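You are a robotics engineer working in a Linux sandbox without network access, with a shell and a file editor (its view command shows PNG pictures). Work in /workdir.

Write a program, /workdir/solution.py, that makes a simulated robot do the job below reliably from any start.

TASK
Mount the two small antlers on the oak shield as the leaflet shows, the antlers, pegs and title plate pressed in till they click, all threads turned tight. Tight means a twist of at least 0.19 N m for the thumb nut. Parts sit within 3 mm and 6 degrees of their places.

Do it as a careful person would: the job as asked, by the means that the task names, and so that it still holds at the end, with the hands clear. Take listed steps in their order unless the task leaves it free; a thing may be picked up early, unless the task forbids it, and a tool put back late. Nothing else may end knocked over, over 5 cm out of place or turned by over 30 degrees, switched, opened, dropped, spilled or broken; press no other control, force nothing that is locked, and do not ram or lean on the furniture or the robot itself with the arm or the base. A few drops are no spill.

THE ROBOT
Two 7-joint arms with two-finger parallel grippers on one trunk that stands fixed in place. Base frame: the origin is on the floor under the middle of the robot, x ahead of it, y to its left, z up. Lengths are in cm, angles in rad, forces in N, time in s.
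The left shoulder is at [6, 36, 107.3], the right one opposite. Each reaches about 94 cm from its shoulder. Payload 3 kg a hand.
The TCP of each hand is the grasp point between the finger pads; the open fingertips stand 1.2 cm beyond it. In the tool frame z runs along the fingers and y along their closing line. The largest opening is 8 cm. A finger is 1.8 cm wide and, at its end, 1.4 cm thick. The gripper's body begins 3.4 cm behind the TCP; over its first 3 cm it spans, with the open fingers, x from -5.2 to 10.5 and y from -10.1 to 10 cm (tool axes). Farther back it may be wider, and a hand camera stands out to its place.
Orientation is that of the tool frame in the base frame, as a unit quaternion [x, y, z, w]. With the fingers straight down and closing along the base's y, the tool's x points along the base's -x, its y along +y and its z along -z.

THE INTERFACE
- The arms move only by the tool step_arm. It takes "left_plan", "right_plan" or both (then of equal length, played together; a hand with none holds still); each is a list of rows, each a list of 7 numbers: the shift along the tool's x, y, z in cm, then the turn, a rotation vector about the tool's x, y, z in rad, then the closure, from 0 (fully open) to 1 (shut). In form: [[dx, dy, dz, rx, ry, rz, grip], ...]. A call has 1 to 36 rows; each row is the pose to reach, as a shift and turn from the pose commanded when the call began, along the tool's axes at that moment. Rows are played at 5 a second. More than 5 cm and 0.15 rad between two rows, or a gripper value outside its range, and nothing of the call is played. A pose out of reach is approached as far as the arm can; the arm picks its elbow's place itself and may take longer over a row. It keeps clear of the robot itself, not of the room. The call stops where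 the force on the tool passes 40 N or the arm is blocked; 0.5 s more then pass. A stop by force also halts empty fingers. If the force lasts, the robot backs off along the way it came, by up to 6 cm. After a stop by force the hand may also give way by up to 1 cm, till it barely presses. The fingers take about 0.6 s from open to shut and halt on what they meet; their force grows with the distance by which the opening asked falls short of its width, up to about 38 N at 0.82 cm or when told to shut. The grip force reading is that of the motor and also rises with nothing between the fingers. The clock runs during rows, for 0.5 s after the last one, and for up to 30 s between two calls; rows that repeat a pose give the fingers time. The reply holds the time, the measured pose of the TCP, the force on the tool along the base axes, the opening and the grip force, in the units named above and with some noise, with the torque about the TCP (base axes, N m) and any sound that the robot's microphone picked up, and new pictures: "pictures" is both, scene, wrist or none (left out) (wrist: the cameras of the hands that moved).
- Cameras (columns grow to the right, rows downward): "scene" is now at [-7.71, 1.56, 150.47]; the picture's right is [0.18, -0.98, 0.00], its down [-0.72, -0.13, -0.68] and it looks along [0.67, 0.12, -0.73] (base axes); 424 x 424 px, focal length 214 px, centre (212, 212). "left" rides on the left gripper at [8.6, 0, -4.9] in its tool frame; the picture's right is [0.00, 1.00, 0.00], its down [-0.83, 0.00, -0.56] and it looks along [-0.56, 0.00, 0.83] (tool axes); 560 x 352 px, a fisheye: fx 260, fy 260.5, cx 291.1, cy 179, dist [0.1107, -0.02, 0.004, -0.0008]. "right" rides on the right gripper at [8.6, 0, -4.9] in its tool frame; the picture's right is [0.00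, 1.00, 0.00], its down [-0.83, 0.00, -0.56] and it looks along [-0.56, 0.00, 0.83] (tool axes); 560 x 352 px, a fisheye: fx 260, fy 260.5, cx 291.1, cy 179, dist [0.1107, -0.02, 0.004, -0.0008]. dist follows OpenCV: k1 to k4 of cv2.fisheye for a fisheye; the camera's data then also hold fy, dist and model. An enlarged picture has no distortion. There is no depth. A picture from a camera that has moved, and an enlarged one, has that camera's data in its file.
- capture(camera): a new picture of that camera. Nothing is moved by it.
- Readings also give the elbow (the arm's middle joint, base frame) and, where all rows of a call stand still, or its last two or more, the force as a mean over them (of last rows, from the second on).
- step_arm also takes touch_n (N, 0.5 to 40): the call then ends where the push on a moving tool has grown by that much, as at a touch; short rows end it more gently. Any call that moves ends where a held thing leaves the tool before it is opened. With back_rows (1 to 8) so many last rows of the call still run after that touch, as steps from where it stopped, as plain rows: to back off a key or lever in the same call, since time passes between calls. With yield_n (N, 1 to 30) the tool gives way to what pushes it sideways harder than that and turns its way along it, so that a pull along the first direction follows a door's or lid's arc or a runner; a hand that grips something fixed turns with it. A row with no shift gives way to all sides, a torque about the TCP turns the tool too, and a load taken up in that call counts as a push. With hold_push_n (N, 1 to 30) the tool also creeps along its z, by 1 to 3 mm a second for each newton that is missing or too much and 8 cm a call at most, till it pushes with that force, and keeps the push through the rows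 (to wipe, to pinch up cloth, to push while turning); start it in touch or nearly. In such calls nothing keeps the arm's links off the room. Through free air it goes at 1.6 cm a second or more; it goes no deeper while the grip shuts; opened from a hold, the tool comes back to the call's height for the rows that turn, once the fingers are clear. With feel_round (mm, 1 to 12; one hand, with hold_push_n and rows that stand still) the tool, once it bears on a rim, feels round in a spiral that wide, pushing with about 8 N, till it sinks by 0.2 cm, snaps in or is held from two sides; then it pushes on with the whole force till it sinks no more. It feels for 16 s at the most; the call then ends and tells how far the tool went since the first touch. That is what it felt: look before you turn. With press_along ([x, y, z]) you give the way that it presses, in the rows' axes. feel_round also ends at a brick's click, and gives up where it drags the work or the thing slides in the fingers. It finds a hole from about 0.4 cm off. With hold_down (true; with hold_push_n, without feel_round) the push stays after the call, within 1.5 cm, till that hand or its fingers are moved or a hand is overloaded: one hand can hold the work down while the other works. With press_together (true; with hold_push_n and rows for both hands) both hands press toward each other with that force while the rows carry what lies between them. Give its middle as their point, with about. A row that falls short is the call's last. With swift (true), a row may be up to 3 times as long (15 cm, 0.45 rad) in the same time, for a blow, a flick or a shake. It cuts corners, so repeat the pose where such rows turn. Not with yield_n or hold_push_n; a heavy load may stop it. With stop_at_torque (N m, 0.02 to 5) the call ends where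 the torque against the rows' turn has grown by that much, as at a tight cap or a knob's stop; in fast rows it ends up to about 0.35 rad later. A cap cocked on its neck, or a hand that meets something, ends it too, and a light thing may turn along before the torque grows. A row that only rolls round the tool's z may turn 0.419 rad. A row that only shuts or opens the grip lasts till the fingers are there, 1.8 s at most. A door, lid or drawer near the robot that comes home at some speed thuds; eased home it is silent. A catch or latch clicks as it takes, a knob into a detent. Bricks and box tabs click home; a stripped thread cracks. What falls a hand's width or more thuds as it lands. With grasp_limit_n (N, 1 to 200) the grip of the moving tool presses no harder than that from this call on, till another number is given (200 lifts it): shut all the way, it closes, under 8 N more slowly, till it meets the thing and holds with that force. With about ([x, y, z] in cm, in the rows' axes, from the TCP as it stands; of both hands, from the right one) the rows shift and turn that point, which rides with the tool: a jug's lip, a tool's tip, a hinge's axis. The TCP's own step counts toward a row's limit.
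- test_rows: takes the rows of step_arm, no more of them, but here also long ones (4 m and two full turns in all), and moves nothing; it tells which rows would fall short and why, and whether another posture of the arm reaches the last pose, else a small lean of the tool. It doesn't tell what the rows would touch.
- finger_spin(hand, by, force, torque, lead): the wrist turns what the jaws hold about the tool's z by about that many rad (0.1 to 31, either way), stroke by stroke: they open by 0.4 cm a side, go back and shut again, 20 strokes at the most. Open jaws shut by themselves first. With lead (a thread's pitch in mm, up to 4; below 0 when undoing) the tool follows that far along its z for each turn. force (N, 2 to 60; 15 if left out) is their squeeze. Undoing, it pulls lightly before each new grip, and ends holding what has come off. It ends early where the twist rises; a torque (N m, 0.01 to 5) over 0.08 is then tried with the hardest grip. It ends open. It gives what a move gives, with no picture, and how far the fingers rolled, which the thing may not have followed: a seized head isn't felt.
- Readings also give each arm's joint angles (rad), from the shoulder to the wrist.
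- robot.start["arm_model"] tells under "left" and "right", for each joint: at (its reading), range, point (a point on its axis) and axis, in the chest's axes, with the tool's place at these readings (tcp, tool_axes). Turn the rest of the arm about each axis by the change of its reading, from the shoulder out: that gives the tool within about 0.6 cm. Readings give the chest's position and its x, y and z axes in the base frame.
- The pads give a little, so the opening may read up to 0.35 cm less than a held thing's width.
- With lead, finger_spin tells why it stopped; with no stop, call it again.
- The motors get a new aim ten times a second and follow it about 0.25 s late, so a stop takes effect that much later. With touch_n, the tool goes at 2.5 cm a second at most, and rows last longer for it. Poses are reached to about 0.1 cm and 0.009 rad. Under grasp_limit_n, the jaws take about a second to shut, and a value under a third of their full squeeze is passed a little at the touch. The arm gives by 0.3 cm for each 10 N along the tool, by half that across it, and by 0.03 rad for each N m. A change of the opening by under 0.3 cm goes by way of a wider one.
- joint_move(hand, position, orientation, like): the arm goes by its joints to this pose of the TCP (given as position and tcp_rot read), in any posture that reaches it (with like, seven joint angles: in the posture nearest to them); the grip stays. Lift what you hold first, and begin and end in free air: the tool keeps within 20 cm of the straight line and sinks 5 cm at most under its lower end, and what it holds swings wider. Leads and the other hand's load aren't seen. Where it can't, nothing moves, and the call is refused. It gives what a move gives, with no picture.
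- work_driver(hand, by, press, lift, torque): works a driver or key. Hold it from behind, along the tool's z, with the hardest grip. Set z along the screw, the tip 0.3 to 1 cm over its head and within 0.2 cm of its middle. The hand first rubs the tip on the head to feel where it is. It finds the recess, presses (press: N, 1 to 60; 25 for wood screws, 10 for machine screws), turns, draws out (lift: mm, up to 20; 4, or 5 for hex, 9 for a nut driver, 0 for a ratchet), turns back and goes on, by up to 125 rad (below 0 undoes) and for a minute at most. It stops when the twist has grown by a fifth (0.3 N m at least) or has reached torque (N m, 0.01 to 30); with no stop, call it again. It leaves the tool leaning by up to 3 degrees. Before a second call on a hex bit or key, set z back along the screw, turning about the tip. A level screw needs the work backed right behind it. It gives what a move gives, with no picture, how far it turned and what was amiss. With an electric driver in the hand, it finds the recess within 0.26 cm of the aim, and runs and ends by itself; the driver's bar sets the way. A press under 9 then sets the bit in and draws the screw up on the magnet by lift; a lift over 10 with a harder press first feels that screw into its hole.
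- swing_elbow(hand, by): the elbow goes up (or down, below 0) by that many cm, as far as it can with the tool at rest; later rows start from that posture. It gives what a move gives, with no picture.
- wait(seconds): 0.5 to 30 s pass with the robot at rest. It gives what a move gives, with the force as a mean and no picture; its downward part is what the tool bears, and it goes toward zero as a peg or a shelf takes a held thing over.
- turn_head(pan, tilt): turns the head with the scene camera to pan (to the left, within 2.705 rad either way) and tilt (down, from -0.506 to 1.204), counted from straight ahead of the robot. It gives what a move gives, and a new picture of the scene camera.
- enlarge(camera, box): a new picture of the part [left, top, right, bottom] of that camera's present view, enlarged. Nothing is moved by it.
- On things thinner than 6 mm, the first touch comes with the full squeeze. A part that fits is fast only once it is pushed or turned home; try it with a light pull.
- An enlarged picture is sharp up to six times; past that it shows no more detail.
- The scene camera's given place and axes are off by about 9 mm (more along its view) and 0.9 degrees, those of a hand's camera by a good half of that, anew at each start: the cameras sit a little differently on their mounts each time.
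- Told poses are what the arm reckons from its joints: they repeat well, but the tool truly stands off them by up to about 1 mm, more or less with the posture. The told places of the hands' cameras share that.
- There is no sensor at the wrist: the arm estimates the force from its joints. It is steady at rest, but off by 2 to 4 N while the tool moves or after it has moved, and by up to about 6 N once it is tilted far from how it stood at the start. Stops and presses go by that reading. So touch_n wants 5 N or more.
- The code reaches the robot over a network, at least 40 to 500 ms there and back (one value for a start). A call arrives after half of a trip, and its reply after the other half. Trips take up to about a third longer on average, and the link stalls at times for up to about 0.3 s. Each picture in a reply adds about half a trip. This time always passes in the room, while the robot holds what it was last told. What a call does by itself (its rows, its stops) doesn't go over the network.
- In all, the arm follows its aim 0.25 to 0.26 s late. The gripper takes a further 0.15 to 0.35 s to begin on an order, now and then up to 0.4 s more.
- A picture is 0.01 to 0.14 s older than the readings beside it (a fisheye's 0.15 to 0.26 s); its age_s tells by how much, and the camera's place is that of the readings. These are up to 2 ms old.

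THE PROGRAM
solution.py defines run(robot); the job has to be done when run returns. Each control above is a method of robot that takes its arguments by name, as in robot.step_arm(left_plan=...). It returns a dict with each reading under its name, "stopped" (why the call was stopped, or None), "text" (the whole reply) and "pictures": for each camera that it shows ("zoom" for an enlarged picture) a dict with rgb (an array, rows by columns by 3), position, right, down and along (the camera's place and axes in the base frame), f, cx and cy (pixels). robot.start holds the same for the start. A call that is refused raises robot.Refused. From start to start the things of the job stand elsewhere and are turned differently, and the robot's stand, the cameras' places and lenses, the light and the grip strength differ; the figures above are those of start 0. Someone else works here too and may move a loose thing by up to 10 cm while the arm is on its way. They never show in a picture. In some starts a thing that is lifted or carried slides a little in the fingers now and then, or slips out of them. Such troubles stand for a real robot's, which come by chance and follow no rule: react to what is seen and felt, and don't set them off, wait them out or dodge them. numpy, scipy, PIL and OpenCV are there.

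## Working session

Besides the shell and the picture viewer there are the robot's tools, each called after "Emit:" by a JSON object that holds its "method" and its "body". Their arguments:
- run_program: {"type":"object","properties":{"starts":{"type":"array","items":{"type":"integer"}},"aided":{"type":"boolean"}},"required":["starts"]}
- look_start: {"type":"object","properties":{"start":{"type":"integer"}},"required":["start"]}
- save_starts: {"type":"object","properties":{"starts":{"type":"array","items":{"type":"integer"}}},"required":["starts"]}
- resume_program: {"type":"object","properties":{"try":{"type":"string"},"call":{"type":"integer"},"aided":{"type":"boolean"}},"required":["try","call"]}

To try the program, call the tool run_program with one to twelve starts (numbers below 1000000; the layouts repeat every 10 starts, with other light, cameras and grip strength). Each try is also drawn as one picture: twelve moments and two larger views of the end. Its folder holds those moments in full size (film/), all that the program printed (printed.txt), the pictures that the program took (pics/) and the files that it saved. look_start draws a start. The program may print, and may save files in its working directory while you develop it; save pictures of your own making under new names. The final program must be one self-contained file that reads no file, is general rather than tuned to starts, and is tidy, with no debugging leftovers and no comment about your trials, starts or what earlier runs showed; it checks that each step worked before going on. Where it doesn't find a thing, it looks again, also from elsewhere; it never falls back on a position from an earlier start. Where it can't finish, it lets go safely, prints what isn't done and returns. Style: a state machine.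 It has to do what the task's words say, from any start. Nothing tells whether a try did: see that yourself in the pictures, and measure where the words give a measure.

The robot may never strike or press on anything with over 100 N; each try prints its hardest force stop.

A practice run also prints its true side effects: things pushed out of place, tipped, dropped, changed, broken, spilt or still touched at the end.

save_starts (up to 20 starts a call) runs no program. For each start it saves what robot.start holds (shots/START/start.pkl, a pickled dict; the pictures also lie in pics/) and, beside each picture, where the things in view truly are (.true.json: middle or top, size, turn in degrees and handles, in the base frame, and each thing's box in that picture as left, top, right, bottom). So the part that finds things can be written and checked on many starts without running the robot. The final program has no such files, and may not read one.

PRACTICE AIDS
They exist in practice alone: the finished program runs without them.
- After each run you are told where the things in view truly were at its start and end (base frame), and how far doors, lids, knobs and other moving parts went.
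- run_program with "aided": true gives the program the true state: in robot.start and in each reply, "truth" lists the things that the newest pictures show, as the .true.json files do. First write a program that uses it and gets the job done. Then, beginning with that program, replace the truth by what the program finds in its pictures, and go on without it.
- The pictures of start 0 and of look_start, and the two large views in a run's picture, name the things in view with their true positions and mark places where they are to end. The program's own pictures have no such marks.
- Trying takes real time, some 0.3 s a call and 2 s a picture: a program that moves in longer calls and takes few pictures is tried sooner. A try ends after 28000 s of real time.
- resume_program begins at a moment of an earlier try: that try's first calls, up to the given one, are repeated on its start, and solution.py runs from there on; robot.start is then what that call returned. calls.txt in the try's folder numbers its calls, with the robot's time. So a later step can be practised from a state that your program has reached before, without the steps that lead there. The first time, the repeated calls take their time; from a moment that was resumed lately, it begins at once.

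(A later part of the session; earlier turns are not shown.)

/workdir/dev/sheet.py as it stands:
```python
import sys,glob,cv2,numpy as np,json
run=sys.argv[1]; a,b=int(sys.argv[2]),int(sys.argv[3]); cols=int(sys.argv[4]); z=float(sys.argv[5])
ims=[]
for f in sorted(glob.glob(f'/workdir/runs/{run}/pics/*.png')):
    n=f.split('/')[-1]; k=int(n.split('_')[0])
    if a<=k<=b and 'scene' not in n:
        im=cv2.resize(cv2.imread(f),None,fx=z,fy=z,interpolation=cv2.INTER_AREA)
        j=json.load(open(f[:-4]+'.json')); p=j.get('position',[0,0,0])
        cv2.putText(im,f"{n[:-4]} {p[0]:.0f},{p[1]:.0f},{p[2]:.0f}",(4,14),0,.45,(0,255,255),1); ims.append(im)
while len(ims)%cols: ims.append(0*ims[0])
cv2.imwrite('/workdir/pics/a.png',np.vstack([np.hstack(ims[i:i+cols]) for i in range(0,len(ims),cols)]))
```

View /workdir/pics/a.png

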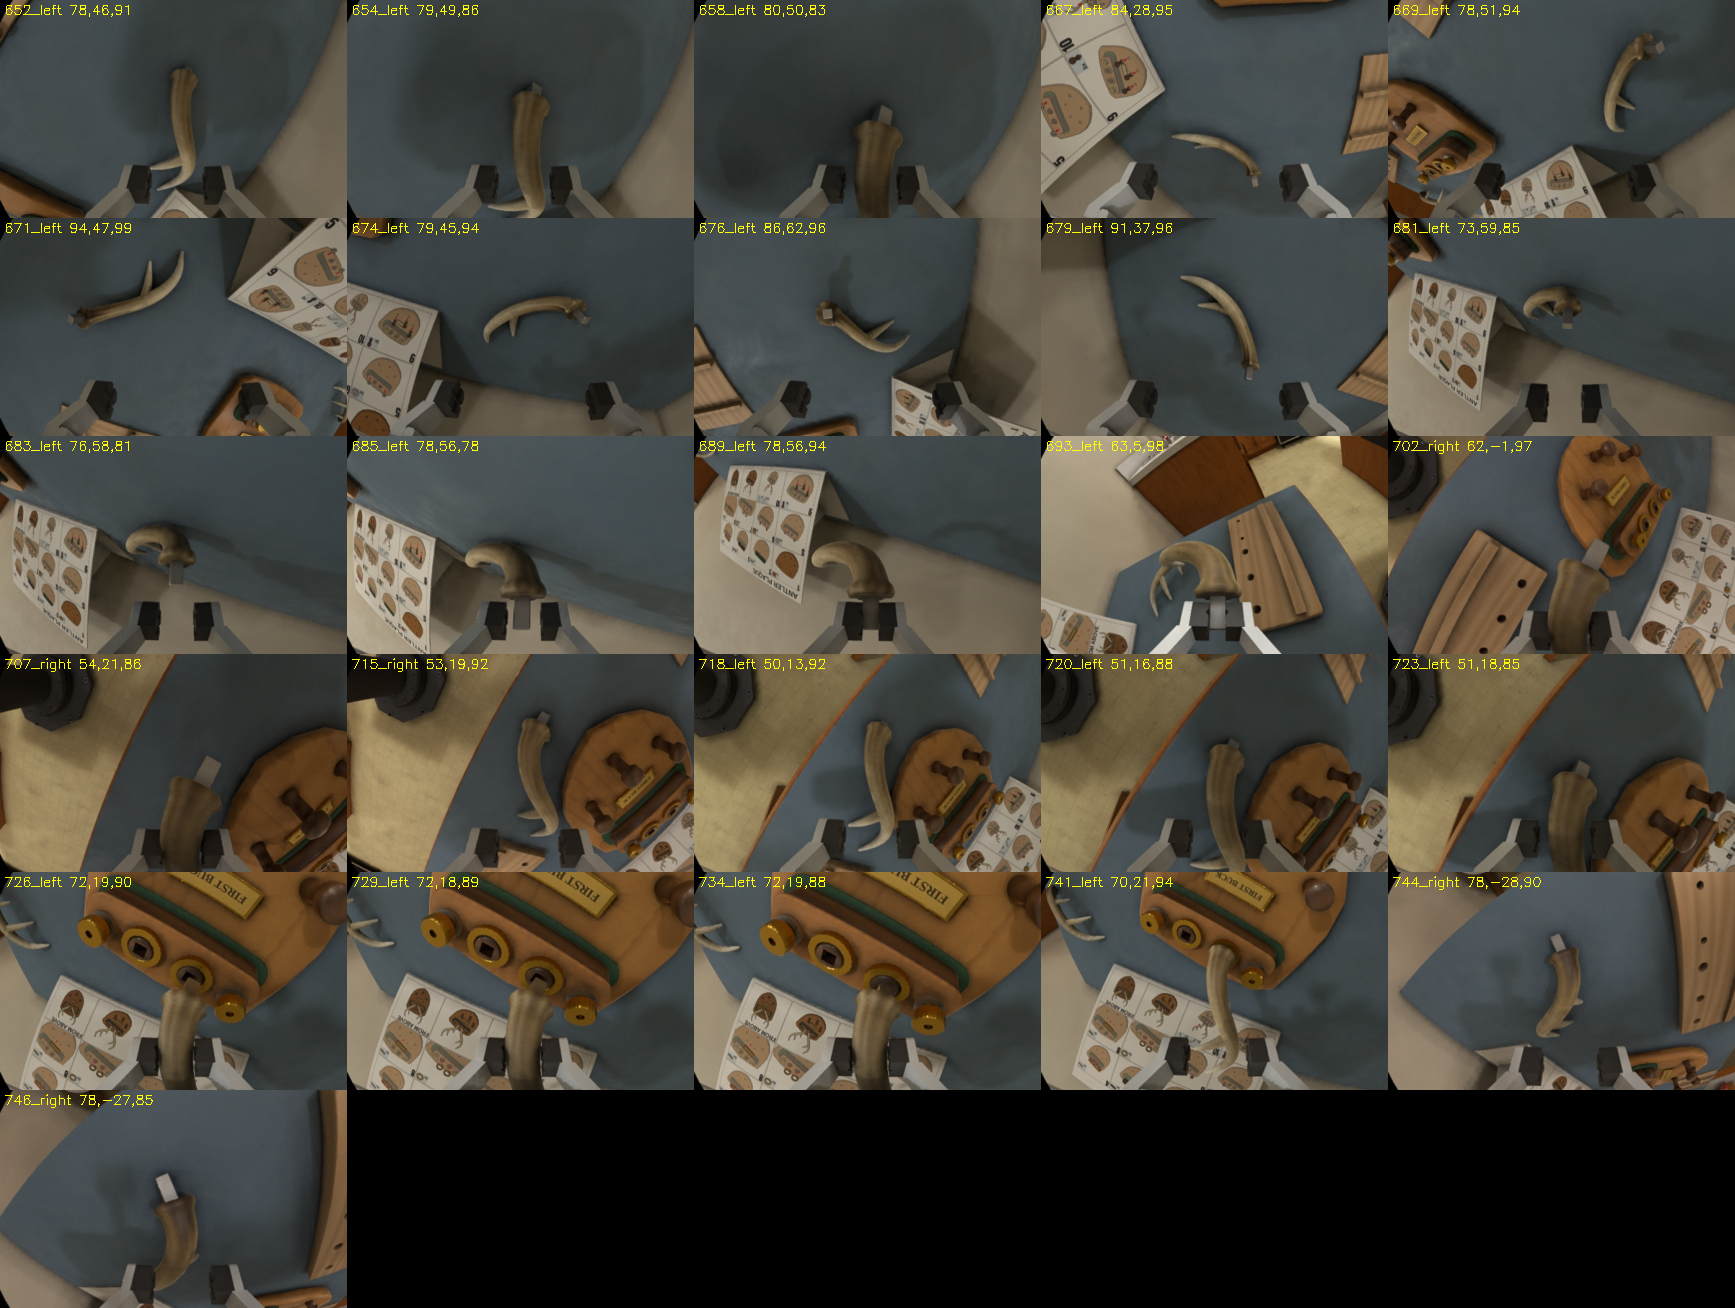

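```bash
cd /workdir; python3 dev/sheet.py 054_start88 746 805 5 0.62; grep -n "def travel" -A45 dev/s6_bench.py; grep -n "def cruise" -A40 dev/s6_bench.py
```

```text
80:    def travel(self, arm, goal):
81-        """Brings the hand over all that stands in the way to the pose goal, with the other hand out of the way."""
82-        for other in self.arms:
83-            if other is not arm:
84-                self.park(other)
85-        if arm.twisted or not self.cruise(arm, goal):
86-            self.cruise(arm, hand_pose(arm.shoulder + [54.0, -14.0 * arm.sign, -4.0], 0.0))
87-            arm.untwist()
88-            self.cruise(arm, goal)
89-
90-    def cruise(self, arm, goal):
91-        """Brings the hand to the pose goal by way of the airspace, and tells whether it got there."""
92-        if gap(arm.pose, goal)[0] > 6:
93-            arm.limber_up()
94-        way = np.array([arm.pose] + arm.way([goal], 2.0))
95-        lifts = self.lifts(arm, self.airspace() if norm((goal - arm.pose)[:2, 3]) > 4 else self.room(), way)
96-        height = (way[:, 2, 3] + lifts).max()
97-        corners = [shifted(T, max(height - T[2, 3], 0) * UP) for T in (arm.pose, goal)] if lifts.max() > 0 else []
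98-        stops = [T for T, end in zip(corners, (arm.pose, goal)) if gap(T, end)[0] > 0.1]
99-        stopped = arm.go(*stops, goal, pace=3.0 if arm.load else 4.5)['stopped']
100-        if stopped:
101-            raise Trouble(stopped)
102-        if gap(arm.pose, goal)[0] > 0.3 or gap(arm.pose, goal)[1] > 0.03:
103-            arm.settle(goal)
104-        return gap(arm.pose, goal)[0] < 1.0 and gap(arm.pose, goal)[1] < 0.1
105-
106-    def park(self, arm):
107-        home = hand_pose(arm.shoulder + [36.0, 0.0, -4.0], 0.0)
108-        if gap(arm.pose, home)[0] > 3:
109-            self.cruise(arm, home)
110-        if arm.twisted:
111-            arm.untwist()
112-
113-    def peer(self, arm, point, distance, yaw, lean=0.0):
114-        """A picture of the point from that far off, the hand turned to yaw and leaning as much as its reach asks."""
115-        side, room = np.cross(unit((point - arm.shoulder) * [1, 1, 0]), UP), self.airspace()
116-        for turn, more in product((0.0, 0.4, -0.4), (0.0, 0.15, 0.3, 0.45, 0.6)):
117-            T = hand_pose((0, 0, 0), yaw + turn, min(lean + more, 0.7) * side)
118-            T = shifted(T, point - apply(T @ MOUNT, [0, 0, distance]))
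119-            T = shifted(T, max(self.lifts(arm, room, T[None]).item(), 0) * UP)
120-            if arm.strain(T) < 2.5:
121-                if not arm.load:
122-                    arm.aim_jaws(8.0)
123-                self.travel(arm, T)
124-                return [arm.look()]
125-        return []
90:    def cruise(self, arm, goal):
91-        """Brings the hand to the pose goal by way of the airspace, and tells whether it got there."""
92-        if gap(arm.pose, goal)[0] > 6:
93-            arm.limber_up()
94-        way = np.array([arm.pose] + arm.way([goal], 2.0))
95-        lifts = self.lifts(arm, self.airspace() if norm((goal - arm.pose)[:2, 3]) > 4 else self.room(), way)
96-        height = (way[:, 2, 3] + lifts).max()
97-        corners = [shifted(T, max(height - T[2, 3], 0) * UP) for T in (arm.pose, goal)] if lifts.max() > 0 else []
98-        stops = [T for T, end in zip(corners, (arm.pose, goal)) if gap(T, end)[0] > 0.1]
99-        stopped = arm.go(*stops, goal, pace=3.0 if arm.load else 4.5)['stopped']
100-        if stopped:
101-            raise Trouble(stopped)
102-        if gap(arm.pose, goal)[0] > 0.3 or gap(arm.pose, goal)[1] > 0.03:
103-            arm.settle(goal)
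104-        return gap(arm.pose, goal)[0] < 1.0 and gap(arm.pose, goal)[1] < 0.1
105-
106-    def park(self, arm):
107-        home = hand_pose(arm.shoulder + [36.0, 0.0, -4.0], 0.0)
108-        if gap(arm.pose, home)[0] > 3:
109-            self.cruise(arm, home)
110-        if arm.twisted:
111-            arm.untwist()
112-
113-    def peer(self, arm, point, distance, yaw, lean=0.0):
114-        """A picture of the point from that far off, the hand turned to yaw and leaning as much as its reach asks."""
115-        side, room = np.cross(unit((point - arm.shoulder) * [1, 1, 0]), UP), self.airspace()
116-        for turn, more in product((0.0, 0.4, -0.4), (0.0, 0.15, 0.3, 0.45, 0.6)):
117-            T = hand_pose((0, 0, 0), yaw + turn, min(lean + more, 0.7) * side)
118-            T = shifted(T, point - apply(T @ MOUNT, [0, 0, distance]))
119-            T = shifted(T, max(self.lifts(arm, room, T[None]).item(), 0) * UP)
120-            if arm.strain(T) < 2.5:
121-                if not arm.load:
122-                    arm.aim_jaws(8.0)
123-                self.travel(arm, T)
124-                return [arm.look()]
125-        return []
126-
127-    def circle_round(self, arm, point, distance, turns):
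128-        """Pictures of a point from several sides, each taken when it is asked for."""
129-        for turn in turns:
130-            yield from self.peer(arm, point, distance, arm.bearing(point, -UP) + turn)
```

View /workdir/pics/a.png

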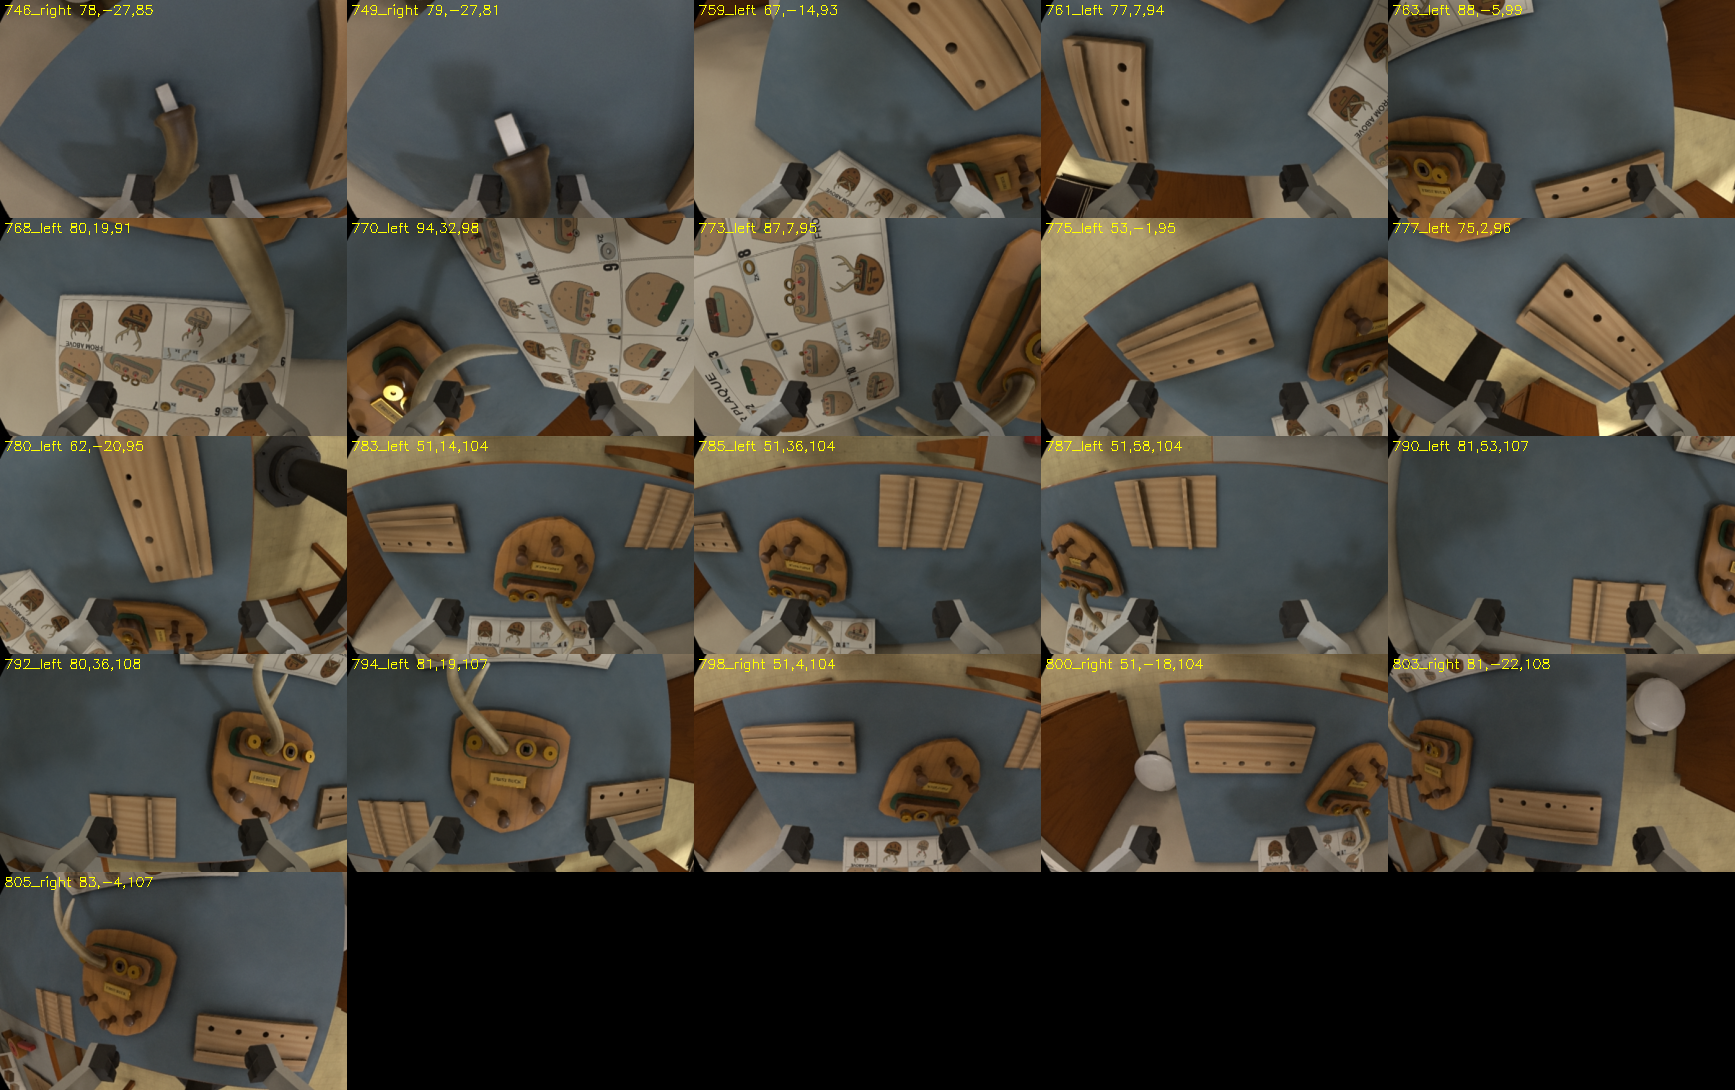

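```bash
cd /workdir; sed -n 1,79p dev/s6_bench.py; sed -n 20,160p dev/s4_arm.py
```

```text
# ---------------------------------------------------------------- the bench

KIT = ['shield', 'board', 'block', 'forked antler', 'three-point antler', 'pad', 'cover', 'tray', 'plate',
       'collar', 'collar', 'nut', 'nut', 'washer', 'washer', 'peg', 'peg', 'peg']     # large things first
GOOD = 0.62         # the share of a thing's edges that must agree with a picture


class Trouble(Exception):
    """A step did not go as it should."""


class Thing:
    def __init__(self, kind):
        self.kind, self.shape = kind, SHAPES[kind]
        self.pose = None            # where it was last seen
        self.known = False          # whether it is taken to be there still
        self.seat = None            # its pose on the shield, once it is mounted
        self.legible = 0.0          # how many good views say that it is not half a turn round from its pose

    @property
    def middle(self):
        return apply(self.pose, self.shape.middle)

    def read(self, view):
        """Turns its pose half round if its face says so, and tells whether it did."""
        if self.kind not in READERS or not view.faces(self.pose):
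            return False
        self.legible += READERS[self.kind](view, self.pose)
        if self.legible >= 0:
            return False
        self.pose, self.legible = self.pose @ flat(0, 0, 0, np.pi), -self.legible
        return True


class Bench:
    """The arms, and what is known of the things on the table."""

    def __init__(self, robot):
        self.arms = [Arm(robot, side, robot.start) for side in ('left', 'right')]
        self.things = [Thing(kind) for kind in KIT]
        self.shield, self.board = self.things[:2]
        self.table = AREA
        self.shunned = []           # hand poses in which something went wrong with the present part

    def covers(self, *but):
        but = [*but, *(arm.load for arm in self.arms)]
        return [(thing.shape, thing.pose) for thing in self.things if thing.known and thing not in but]

    def room(self, *but, floor=0.0):
        return Room(self.covers(*but), self.table[1, 0], floor, self.shunned)

    def airspace(self):
        """The room for long moves, which stay over anything that may have been put in the way unseen."""
        return self.room(floor=6.0 if self.shield.known else 15.0)

    def mounted(self):
        return [thing for thing in self.things if thing.seat is not None]

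    def loose(self):
        return [thing for thing in self.things if thing.seat is None and thing.kind in PARTS]

    def put(self, thing, T):
        sunk = TABLE - np.percentile(apply(T, thing.shape.body)[:, 2], 3)
        thing.pose, thing.known = shifted(T, max(sunk, 0) * UP), True
        for part in self.mounted() if thing is self.shield else ():
            part.pose = T @ part.seat

    # moving

    def lifts(self, arm, room, hands):
        """How far the hand with its load has to rise from each of some poses to be well clear."""
        lifts = room.hand_lifts(arm, hands, np.full(len(hands), min(arm.width, 8.0)), 3.0, (1.6,))[0]
        if arm.load:
            held = apply(inv(arm.grasp), arm.load.shape.body)
            lifts = np.maximum(lifts, room.lift(np.array([apply(T, held) for T in hands]), 2.0))
        return lifts + 1.5

        self.grip = 0.0
        self.load = None            # the thing that it holds
        self.grasp = None           # the tool's pose in the frame of that thing
        self.clicked = False        # whether a catch was heard to take, and not to give since
        self.read(reply)

    @property
    def pose(self):
        return shifted(self.told, self.camera.rise * UP)

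    def read(self, reply):
        side = self.side
        if side + '_position' in reply:
            self.told = frame(reply[side + '_position'], Rotation.from_quat(reply[side + '_tcp_rot']).as_matrix())
            self.width = reply[side + '_width']
            joints = reply[side + '_joint angles']
            self.wound = self.sign * (joints[6] + np.pi / 4)
            self.twisted = max(abs(joints[0]), abs(joints[2]), abs(joints[4]) - 0.6) > 2.0
            self.splayed = abs(joints[2]) > 0.7         # the elbow has gone out to the side
            self.locked = joints[3] < 0.42              # the elbow has passed the straight position
        for sound in re.findall(r'\b(snap|click|pop)\b', ' '.join(re.findall('heard:.*', reply['text']))):
            self.clicked = sound != 'pop'
        if self.load:
            self.load.pose = self.pose @ inv(self.grasp)
            if 'left the tool' in reply['text']:
                self.load = None
        return reply

    def hold(self, thing, T):
        """Notes that the thing, which stands at T, is in the hand."""
        self.load, self.grasp, thing.pose = thing, inv(T) @ self.pose, T

    def bearing(self, p, z):
        """The yaw at which a hand at p that points along z has its wrist in the middle of its range."""
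        angle = np.arctan2(p[..., 1] - self.shoulder[1], p[..., 0] - self.shoulder[0])
        return angle - self.sign * np.pi / 4 + z[..., 0] * np.sin(angle) - z[..., 1] * np.cos(angle)

    def roll(self, T):
        x, z = T[..., :3, 0], T[..., :3, 2]
        back = x - (z - UP) * x[..., 2:] / np.minimum(z[..., 2:] - 1, -1e-6)
        return wrap(np.arctan2(-back[..., 1], -back[..., 0]) - self.bearing(T[..., :3, 3], z))

    def wrist(self, T):
        """The middle of the wrist for tool poses, and the axis that it bends about."""
        z = T[..., :3, 2]
        flange = T[..., :3, 3] - 20.7 * z
        axis = unit(np.cross(z, self.shoulder - flange))
        return flange + 8.8 * np.cross(axis, z), axis

    def strain(self, T, most=0.95):
        """How awkward tool poses are: infinite where they are out of reach or lean by more than most."""
        lean = np.arccos(np.clip(-T[..., 2, 2], -1, 1))
        roll = np.abs(self.roll(T)) + 0.7 * np.maximum(lean - 0.8, 0)
        stretch = norm(self.wrist(T)[0] - self.shoulder, axis=-1)
        cost = (2.5 * lean ** 2 + np.interp(stretch, [68.5, 71.0, 71.65], [0, 0.7, 5])
                + np.interp(roll, [0, 2.4, 2.7, 3.08], [0, 0.1, 0.5, 4]))
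        return np.where((lean < most) & (roll < 3.08) & (stretch < 71.65), cost, np.inf)

    def way(self, poses, pace):
        """Poses on the way through the given ones, each of which is repeated, with the wrist kept in its range."""
        way, roll = [self.pose], self.wound
        for B in poses:
            A = way[-1]
            lean_a, lean_b = (rotvec(swing(-UP, T[:3, 2])) for T in (A, B))
            start = roll + wrap(self.roll(A) - roll)
            shift, turn = gap(A, B)
            roll = start + wrap(self.roll(B) - start) if turn < 0.4 else self.roll(B)
            n = int(max(shift / pace, 1.1 * max(turn, abs(roll - start)) / 0.14)) + 1
            while True:
                leg = [A]
                for t in np.arange(1, n + 1) / n:
                    p, lean = A[:3, 3] + t * (B[:3, 3] - A[:3, 3]), lean_a + t * (lean_b - lean_a)
                    leg.append(hand_pose(p, start + t * (roll - start) + self.bearing(p, -rot(*lean)[:, 2]), lean))
                if max(gap(a, b)[1] for a, b in zip(leg, leg[1:])) < 0.14:
                    break
                n += 1 + n // 8
            way += leg[1:] + [B]
        return way[1:]

    def rows(self, way):
        steps = [inv(self.pose) @ T for T in way]
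        return [[*map(float, S[:3, 3]), *map(float, rotvec(S[:3, :3])), float(self.grip)] for S in steps]

    def reaches(self, *poses):
        """Whether it can move through the poses."""
        way = self.way(poses, 4.0)
        rows = self.rows(way[::-1][::1 + len(way) // 36][::-1])
        return 'fall short' not in self.robot.test_rows(**{self.side + '_plan': rows})['text']

    def play(self, rows, **options):
        return self.read(self.robot.step_arm(**{self.side + '_plan': rows}, **options))

    def go(self, *poses, pace=4.0, **options):
        """Moves through the poses, by pace cm a row."""
        way = self.way(poses, pace)
        while True:
            n = 1
            while n < min(36, len(way)) and gap(self.pose, way[n])[1] < 2.4:
                n += 1
            now, way = way[:n], way[n:]
            reply = self.play(self.rows(now), **options)
            if reply['stopped'] or not way or gap(self.pose, now[-1])[0] > 0.45:
                return reply

    def settle(self, T):
        """Moves to a pose nearby and takes out what the arm falls short."""
        reply = self.go(T, pace=2.0)
        shift, turn = gap(self.pose, T)
        if not reply['stopped'] and (shift > 0.025 or turn > 0.004):
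            reply = self.go(T)
        return reply

    def limber_up(self):
        """Bends an elbow that has locked, and raises one that is out to the side."""
        if self.locked:
            self.untwist(12.0 * UP + 8.0 * unit((self.shoulder - self.pose[:3, 3]) * [1, 1, 0]))
        if self.splayed:
            with suppress(self.robot.Refused):
                self.read(self.robot.swing_elbow(hand=self.side, by=30.0))

    def untwist(self, shift=0.0):
        """Takes up its usual posture again if it finds a way, in free air, while the hand moves by shift."""
        position, orientation = self.told[:3, 3] + shift, Rotation.from_matrix(self.told[:3, :3]).as_quat()
        with suppress(self.robot.Refused):
            self.read(self.robot.joint_move(hand=self.side, position=position.tolist(),
                                            orientation=orientation.tolist(), like=POSTURE))

    def aim_jaws(self, width):
        """Sets the opening for the moves to come."""
        self.grip = float(np.clip(1 - width / 8.0, 0, 1))

    def jaws(self, width, force=200.0):
        self.aim_jaws(width)
        return self.play(self.rows([self.pose] * 2), grasp_limit_n=force)

    def bear(self, force, way, **options):
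        """Pushes straight down while the hand goes along the way."""
        down = [float(v) for v in -self.pose[2, :3]]
        return self.play(self.rows(way), hold_push_n=force, press_along=down, **options)

    def spin(self, by, force, torque):
```

```bash
cd /workdir; ls runs | tr '\n' ' '; ls runs/*/trace.txt | wc -l; grep -n "class Room" -A75 dev/s5_plan.py
```

```text
002_start1 003_start1 004_start1 005_start1 006_start1 007_start7 008_start0 009_start0 010_start0 011_start0 012_start1 013_start10 013_start11 013_start12 013_start13 013_start14 013_start15 013_start16 013_start17 013_start18 013_start19 014_start0 015_start13 016_start20 017_start20 018_start21 018_start22 018_start23 018_start24 018_start25 018_start26 019_start21 020_start23 021_start23 022_start24 023_start26 024_start23 025_start21 025_start24 025_start26 026_start22 026_start23 026_start27 026_start28 027_start30 027_start31 027_start32 027_start33 027_start34 028_start34 029_start40 029_start42 029_start43 029_start45 029_start46 029_start49 030_start34 031_start35 031_start36 031_start37 031_start38 031_start39 032_start50 032_start51 032_start52 032_start53 033_start51 034_start36 034_start37 034_start39 035_start54 035_start55 035_start56 035_start57 036_start61 036_start62 036_start65 036_start68 037_start65 038_start65 039_start65 040_start65 041_start68 042_start38 043_start38 044_start65 045_start65 046_start65 047_start70 047_start71 047_start72 047_start73 047_start74 048_start75 048_start76 048_start77 048_start78 048_start79 049_start72 050_start77 051_start77 052_start80 052_start81 052_start82 052_start83 052_start84 053_start83 054_start85 054_start86 054_start87 054_start88 054_start89 72
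146:class Room:
147-    """A map of how high things stand over the table, the leaflet's stand at its back included."""
148-    LOW, HIGH, STEP = np.array([30.0, -60.0]), np.array([125.0, 100.0]), 0.2
149-
150-    def __init__(self, covers, back, floor=0.0, shunned=()):
151-        xy, self.shunned = grid(self.LOW, self.HIGH, self.STEP), shunned
152-        self.maps = {0: (TABLE + np.clip(2.7 * (xy[..., 0] - back), floor, 45)).astype(np.float32)}
153-        for shape, T in covers:
154-            body = apply(T, shape.body)
155-            (a, b), (c, d) = self.cells(body.min(0) - 0.5), self.cells(body.max(0) + 0.5)
156-            patch = self.maps[0][a:c, b:d]
157-            patch[:] = np.maximum(patch, shape.heights(T, xy[a:c, b:d].reshape(-1, 2))[1].reshape(patch.shape))
158-
159-    def cells(self, points):
160-        return np.rint((np.clip(points[..., :2], self.LOW, self.HIGH - 0.5) - self.LOW) / self.STEP).astype(np.int32)
161-
162-    def lift(self, points, margin):
163-        """How far rows of points have to rise to be over all that stands within margin of them."""
164-        if margin not in self.maps:
165-            size = 2 * int(round(margin / self.STEP)) + 1
166-            self.maps[margin] = cv2.dilate(self.maps[0], cv2.getStructuringElement(cv2.MORPH_ELLIPSE, (size, size)))
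167-        cells = self.cells(points)
168-        return (self.maps[margin][cells[..., 0], cells[..., 1]] - points[..., 2]).max(-1)
169-
170-    def hand_lifts(self, arm, hands, widths, spare, margins):
171-        """The same for a hand in each pose and for each margin, its fingers anywhere up to spare wider."""
172-        turned, at = hands[:, :3, :3].transpose(0, 2, 1), hands[:, None, :3, 3]
173-        tips = finger_skin(widths, spare) @ turned + at
174-        middle, axis = arm.wrist(hands)
175-        wrist = WRIST_SKIN @ np.stack([unit(np.cross(axis, UP)), np.cross(axis, unit(np.cross(axis, UP))), axis], 1)
176-        body = np.concatenate([BODY_SKIN @ turned + at, wrist + middle[:, None]], 1)
177-        return np.array([np.maximum(self.lift(tips, m) + 0.04, self.lift(body, m + 0.6) + m + 0.1) for m in margins])
178-
179-
180-BARE = Room([], np.inf)
181-
182-
183-class Options:
184-    """What it costs an arm to hold a thing in each of some poses by each of some grasps."""
185-
186-    def __init__(self, arm, room, poses, grasps, spare=SPARE, drop=0.0):
187-        self.arm, self.poses, self.grasps = arm, poses, grasps
188-        self.hands = np.array(poses)[:, None] @ grasps.poses
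189-        self.costs, self.lifts = arm.strain(self.hands), np.zeros(self.hands.shape[:2])
190-        for T in room.shunned:
191-            S = inv(T) @ self.hands
192-            self.costs += 2.0 * (norm(S[..., :3, 3], axis=-1) < 3) * (np.minimum(abs(S[..., 1, 1]), S[..., 2, 2]) > 0.9)
193-        ok = np.isfinite(self.costs)
194-        if ok.any():
195-            lifts = room.hand_lifts(arm, self.hands[ok], grasps.widths[np.nonzero(ok)[1]], spare, (0.2, 0.6, 1.2))
196-            lifts = np.maximum(lifts, 0)
197-            costs = np.where(lifts <= drop, lifts + [[1.5], [0.3], [0.0]], np.inf)
198-            self.costs[ok] += costs.min(0)
199-            self.lifts[ok] = np.take_along_axis(lifts, costs.argmin(0)[None], 0)[0]
200-
201-    def onward(self, count):
202-        """The cheapest grasps, with the cost of this stage added to theirs."""
203-        return self.grasps.best(count, self.grasps.costs + self.costs.min(0))
204-
205-    def best(self):
206-        """The least cost, with the indices of its pose and its grasp."""
207-        total = self.costs + self.grasps.costs
208-        if not total.size:
209-            return np.inf, 0, 0
210-        i, k = np.unravel_index(np.argmin(total), total.shape)
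211-        return total[i, k], i, k
212-
213-
214-# ---------------------------------------------------------------- plans
215-
216-NEAR = 78.6         # an upright tool works well up to this far from its shoulder
217-RELAY = 1.5         # the cost of setting a thing down and picking it up again
218-HANDOVER = 6.0      # the cost of passing it from hand to hand
219-
220-
221-class Plan:
```

```bash
cd /workdir; for r in runs/02[5-9]* runs/03* runs/04* runs/05*; do n=$(grep -c "left the tool\|left the hand" $r/printed.txt); m=$(grep "nowhere\|not mounted" $r/printed.txt | sort -u | tr '\n' ';' | cut -c1-150); [ "$n" != 0 -o -n "$m" ] && echo "$(basename $r) slips=$n $m"; done; cat dev/tr.sh; grep -h "left the tool" runs/04[78]*/trace.txt | cut -c1-260 | head -8
```

```text
025_start21 slips=1 233 forked.finish not mounted: forked antler;
025_start26 slips=1 191 forked.finish not mounted: forked antler;
026_start22 slips=3 183 forked.finish not mounted: forked antler;
026_start23 slips=1 190 forked.finish not mounted: forked antler;
027_start30 slips=4 670 nut.finish not mounted: nut, collar, collar, plate, peg, peg, peg, forked antler, three-point antler;
027_start31 slips=1 
027_start32 slips=0 711 nut.finish not mounted: nut, nut, collar, collar, plate, peg, peg, peg, forked antler, three-point antler;
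027_start33 slips=0 457 plate.finish not mounted: plate, peg, peg, peg, forked antler, three-point antler;
030_start34 slips=0 761 pad.finish not mounted: pad, block, cover, washer, washer, nut, nut, collar, collar, plate, peg, peg, peg, forked antler,;
031_start35 slips=1 597 three-.finish not mounted: three-point antler;
031_start36 slips=2 
031_start39 slips=1 
032_start50 slips=3 557 forked.finish not mounted: forked antler, three-point antler;
032_start51 slips=0 759 block.finish not mounted: block, cover, washer, washer, nut, nut, collar, collar, plate, peg, peg, peg, forked antler, thre;
032_start52 slips=3 
032_start53 slips=0 640 peg.finish not mounted: peg, forked antler, three-point antler;
034_start39 slips=1 
035_start54 slips=0 690 three-.choose the three-point antler is nowhere to be seen;690 three-.finish not mounted: three-point antler;
035_start56 slips=1 541 three-.choose the three-point antler is nowhere to be seen;541 three-.finish not mounted: three-point antler;
035_start57 slips=2 
036_start62 slips=2 
036_start65 slips=1 799 forked.finish not mounted: forked antler, three-point antler;
038_start65 slips=0 428 forked.finish not mounted: forked antler, three-point antler;
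039_start65 slips=1 
047_start70 slips=1 
047_start71 slips=1 
048_start76 slips=3 
048_start78 slips=2 
052_start83 slips=3 
053_start83 slips=1 
054_start88 slips=4 not mounted: three-point antler;the three-point antler is nowhere to be seen;
#!/bin/sh
# tr.sh RUN a b : compact trace
awk -v a=$2 -v b=$3 '$1>=a && $1<=b' /workdir/runs/$1/trace.txt | grep -v multi | awk '/ fit /{k=$1 $3; match($0,/ m[01]\.[0-9]+/); m=substr($0,RSTART+2,4); if(k==pk){if(m>pm){pl=$0;pm=m}} else {if(pl!="")print pl; pl=$0;pm=m;pk=k}; next} {if(pl!="")print pl; pl=""; pk=""; print} END{if(pl!="")print pl}' | sed -e 's/stopped in row \([0-9]*\) ([a-z]* hand): /r\1 /; s/the [a-z]* tool went since the first touch://; s/Tz [-0-9.]*//; s/three-point antler/3pt/; s/forked antler/fork/; s/stops so far[^|]*//; s/  */ /g; s/tries //; s/ t None//' | cut -c1-${4:-140}
 111     l {} [68.92 48.44 83.64] w 2.29 F [-1.2  0.4 -1.2] Tz 0.11 stopped in row 9 (left hand): the held thing left the tool; cp is now the measured one
 111 PRINT insert: stopped in row 9 (left hand): the held thing left the tool; the commanded pose is now the measured one
 454     r {} [82.06 -5.65 88.58] w 0.0 F [-4.6  0.1 -1. ] Tz -0.01 heard: thud | stopped in row 15 (right hand): the held thing left the tool; cp is now the measured one
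 454 PRINT insert: stopped in row 15 (right hand): the held thing left the tool; the commanded pose is now the measured one
  97     l {} [69.76 44.77 84.09] w 3.47 F [1.3 0.2 1.6] Tz -0.21 stopped in row 7 (left hand): the held thing left the tool; cp is now the measured one
  97 PRINT insert: stopped in row 7 (left hand): the held thing left the tool; the commanded pose is now the measured one
 374     l {} [86.62 49.35 88.06] w 0.0 F [2.  0.3 0.8] Tz -0.28 stops so far: 1, the hardest at 40 N | stopped in row 8 (left hand): the held thing left the tool; cp is now the measured one
 374 PRINT insert: stopped in row 8 (left hand): the held thing left the tool; the commanded pose is now the measured one
```

```bash
cd /workdir; sed -n 220,420p dev/s5_plan.py
```

```text
class Plan:
    """An arm takes a thing by a grasp and brings it to its seat, or else to the pose spot.

    There it sets it down, or holds it out for the other arm; then is that arm with the grasps it could go on with.
    """

    def __init__(self, cost, arm, grasp, width, spot=None, then=None):
        self.cost, self.arm, self.grasp, self.width, self.spot, self.then = cost, arm, grasp, width, spot, then


def holdable(shape, T):
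    """The poses from which a shape's grasps are counted: a round one can be taken from any side."""
    return [T] if shape.turns else shape.alike(T)


def seatings(kind, T):
    """The poses in which a part is rightly in the seat T."""
    return [T] if kind in READERS else SHAPES[kind].alike(T)


def mountings(arm, room, kind, seat, grasps):
    """The options of an arm for putting a part in its seat."""
    return Options(arm, room, seatings(kind, seat), grasps, PARTS[kind].spare, PARTS[kind].drop)


def cheapest(plans):
    return min((plan for plan in plans if plan and np.isfinite(plan.cost)), key=lambda plan: plan.cost, default=None)


def first_holds(arms, room, kind, T, mounting):
    """For each arm that can pick up the part at T, the grasps by which it can."""
    poses, grasps = holdable(SHAPES[kind], T), grasps_of(kind, mounting)
    return usable((arm, Options(arm, room, poses, grasps).onward(1500)) for arm in arms)


def usable(holds):
    return [(arm, grasps) for arm, grasps in holds if len(grasps.costs)]


def risk(shape, up):
    """What it costs to lay a thing down with its direction up on top."""
    return next((cost for own, cost in zip(shape.ups, shape.risks) if np.allclose(own, up)), 1.0)


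def resting_ups(shape):
    """The directions that can point up when a thing is laid down from a grasp, the safest first."""
    ups = [np.array(up, float) for up in shape.ups if np.isfinite(risk(shape, up))]
    ups += [up * [-1, 1, 1] for up in ups if up[0] and not shape.turns]
    return sorted(ups, key=lambda up: risk(shape, up))


def table_costs(arm, shape, up, grasps):
    """What each grasp costs on a thing that lies handy on a bare table, with its direction up on top."""
    poses = [flat(*(arm.shoulder[:2] + [58, 0]), TABLE, yaw) @ shape.resting(up) for yaw in (0, np.pi)]
    return Options(arm, BARE, poses, grasps).costs.min(0)


def plan_direct(picks, room, kind, seat):
    plans = []
    for arm, grasps in picks:
        cost, _, k = mountings(arm, room, kind, seat, grasps).best()
        if np.isfinite(cost):
            plans.append(Plan(cost, arm, grasps.poses[k], grasps.widths[k]))
    return cheapest(plans)


def free_spots(room, table, shape, up, arms, start):
    """Lists of poses in which a shape can lie free on the table, each at one place, the handiest first."""
    rest = shape.resting(up)
    rest = shifted(rest, -apply(rest, [0, 0, 0]) * [1, 1, 0])
    foot = spread(apply(rest, shape.body), 150) * [1, 1, 0]
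    xy = grid(table[0] + 4, table[1] - 4, 2.5).reshape(-1, 2)
    cost = 0.02 * norm(xy - start[:2, 3], axis=1)
    cost += sum(0.2 * np.maximum(norm(xy - arm.shoulder[:2], axis=1) - NEAR + 3, 0) for arm in arms)
    cost += 0.6 * (room.lift(level(xy, TABLE)[:, None], 4.0) > 0.1)
    for x, y in xy[np.argsort(cost)]:
        poses = [flat(x, y, TABLE, yaw) for yaw in np.arange(24) * np.pi / 12]
        feet = np.array([apply(T, foot) for T in poses])
        inside = ((feet[..., :2] > table[0] + 2) & (feet[..., :2] < table[1] - 2)).all((1, 2))
        poses = [T @ rest for T, free in zip(poses, inside & (room.lift(feet, 1.6) < 0.1)) if free]
        if poses:
            yield poses


def plan_relay(picks, room, table, kind, T, up, goals=()):
    """The best way to set a thing down with its direction up on top, to be picked up again as one of the goals asks."""
    def fitting(holds):
        return usable((arm, grasps.best(50, grasps.costs, table_costs(arm, shape, up, grasps)))
                      for arm, grasps in holds)

    shape, plans = SHAPES[kind], []
    spun = not shape.turns and not up[0]
    for (arm, grasps), (taker, onward) in product(fitting(picks), fitting(goals) if goals else [(None, None)]):
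        found = len(plans)
        for poses in islice(free_spots(room, table, shape, up, {arm, taker or arm}, T), 120):
            put = Options(arm, room, poses, grasps, SPARE, 0.15)
            if taker and np.isfinite(put.best()[0]):
                then = (Options(taker, room, poses, onward).costs + onward.costs).min(1, keepdims=True)
                put.costs += then.min() if spun else then
            cost, i, k = put.best()
            if np.isfinite(cost):
                cost += RELAY + 0.02 * gap(T, poses[i])[0] + risk(shape, up)
                plans.append(Plan(cost, arm, grasps.poses[k], grasps.widths[k], poses[i]))
                if len(plans) == found + 12:
                    break
    return cheapest(plans)


def plan_down(picks, room, table, kind, T):
    """The best way to set a thing down anywhere: as it can rest, or else so that it has little to fall."""
    shape = SHAPES[kind]
    ups = sorted((rot(z=2.4 * k) @ rot(y=np.arccos(1 - k / 40))[:, 2] for k in range(81)),
                 key=lambda up: apply(shape.resting(up), shape.body)[:, 2].mean())
    return (cheapest(plan_relay(picks, room, table, kind, T, up) for up in resting_ups(shape))
            or next(filter(None, (plan_relay(picks, room, table, kind, T, up) for up in ups)), None))


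def meetings(room, table, shape, givers, takers, count=60):
    """Poses over the table in which two hands, each an arm, grasp and width, can hold a thing; by their costs."""
    (giver, first, _), (taker, second, _) = givers, takers
    middle = (first[:3, 3] + second[:3, 3]) / 2
    level_ = frame(R=swing(unit(first[:3, 2] - second[:3, 2]), np.array([0.0, taker.sign, 0.0]))) @ flat(*-middle)
    turns = np.array([twist([0, 0, 0, dip, 0, yaw]) @ twist([0, 0, 0, 0, roll, 0]) @ level_ for dip in (0, 0.3, -0.3)
                      for yaw in (0, 0.4, -0.4) for roll in np.arange(24) * np.pi / 12])
    places = np.array([flat(table[0, 0] + x, y, TABLE + 8) for x, y in ((10, -8), (14, 0), (10, 8))])
    poses = (places[:, None] @ turns).reshape(-1, 4, 4)
    costs = giver.strain(poses @ first, 1.7) + taker.strain(poses @ second, 1.7)
    best = np.argsort(costs)[:count]
    poses, costs = poses[best], costs[best]
    lifts = [room.lift(np.array([apply(T, shape.body) for T in poses]), 2.0)]
    lifts += [room.hand_lifts(arm, poses @ backed(grasp, back), np.full(len(poses), width), 3.0, (1.6,))[0]
              for arm, grasp, width in (givers, takers) for back in (0.0, 12.0)]
    lifts = np.max(lifts, 0) + 1.8
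    costs = costs + 0.25 * lifts
    return [(costs[k], shifted(poses[k], lifts[k] * UP)) for k in np.argsort(costs)]


def pairings(shape, holds, onward):
    """Pairs of grasps by which two hands can hold a shape at once, the best first.

    Gives the cost, the index of the one among holds, and the other with its width.
    """
    holds_, onward = holds.poses[:600], onward.best(300, onward.costs)
    turns = np.array([np.eye(4)] if shape.turns else shape.alike(np.eye(4))[::2])
    seconds = (turns[:, None] @ onward.poses).reshape(-1, 4, 4)
    index = np.tile(np.arange(len(onward.costs)), len(turns))
    facing = np.interp(holds_[:, :3, 2] @ seconds[:, :3, 2].T, [-0.6, -0.2, 0.2, 0.5], [0, 0.5, 4, 99])
    costs = holds.costs[:600, None] + onward.costs[index] + facing + HANDOVER
    order = np.argsort(costs, None)[:np.count_nonzero(costs < 50)]
    order = np.r_[order[:300], order[np.sort(spread(np.arange(300, len(order)), 2500))]]
    for i, k in zip(*np.unravel_index(order, costs.shape)):
        second = seconds[k], onward.widths[index[k]]
        if hands_clear((holds.poses[i], holds.widths[i]), second):
            yield costs[i, k], i, second


def plan_handover(picks, room, table, kind, goals):
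    """The best way for one hand to take a thing and hand it to the other as one of the goals asks."""
    shape, plans = SHAPES[kind], []
    for (giver, holds), (taker, onward) in product(picks, goals):
        for cost, i, second in islice(pairings(shape, holds, onward), 12 * (giver is not taker)):
            first = holds.poses[i], holds.widths[i]
            more, spot = meetings(room, table, shape, (giver, *first), (taker, *second))[0]
            plans.append(Plan(cost + 0.15 * more, giver, *first, spot, (taker, onward)))
    return cheapest(plans)


def step_back(arms, kind, goals):
    """For each arm, the grasps from which a relay or a handover leads to one of the goals."""
    shape, handles, earlier = SHAPES[kind], grasps_of(kind, False), []
    ups = resting_ups(shape)
    rests = [risk(shape, up) + min((table_costs(arm, shape, up, onward) + onward.costs).min() for arm, onward in goals)
             for up in ups]
    for arm in arms:
        lying_costs = [table_costs(arm, shape, up, handles) for up in ups]
        costs = handles.costs + RELAY + np.min([put + rest for put, rest in zip(lying_costs, rests)], 0)
        for more, onward in product([0.0, *lying_costs], [onward for taker, onward in goals if taker is not arm]):
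            order = np.argsort(handles.costs + more, kind='stable')
            for cost, i, _ in islice(pairings(shape, handles.best(600, handles.costs, more), onward), 60):
                costs[order[i]] = min(costs[order[i]], cost)
        earlier.append((arm, handles.best(len(costs), costs)))
    return usable(earlier)


def plan_part(arms, room, table, kind, T, seat, held=None):
    """How to bring the part at T to its seat, or a step nearer to it; None if no arm can."""
    mounting = grasps_of(kind, True)
    if held:
        picks, off = [held], norm(mounting.poses[:, :3, 3] - held[1].poses[0, :3, 3], axis=1).min()
        best = plan_direct(picks, room, kind, seat) if off < 0.8 else None
    else:
        picks = first_holds(arms, room, kind, T, False)
        best = plan_direct(first_holds(arms, room, kind, T, True), room, kind, seat)
    goals = usable((arm, mountings(arm, room, kind, seat, mounting).onward(300)) for arm in arms)
    goals = sorted(goals, key=lambda goal: goal[1].costs[0])[:1]
    for steps, enough in enumerate((5.0, 12.0, 20.0)):
        if best and (best.cost < enough or held) or not picks:
            break
        goals = step_back(arms, kind, goals) if steps and goals else goals
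        for up in resting_ups(SHAPES[kind]) if goals else ():
```

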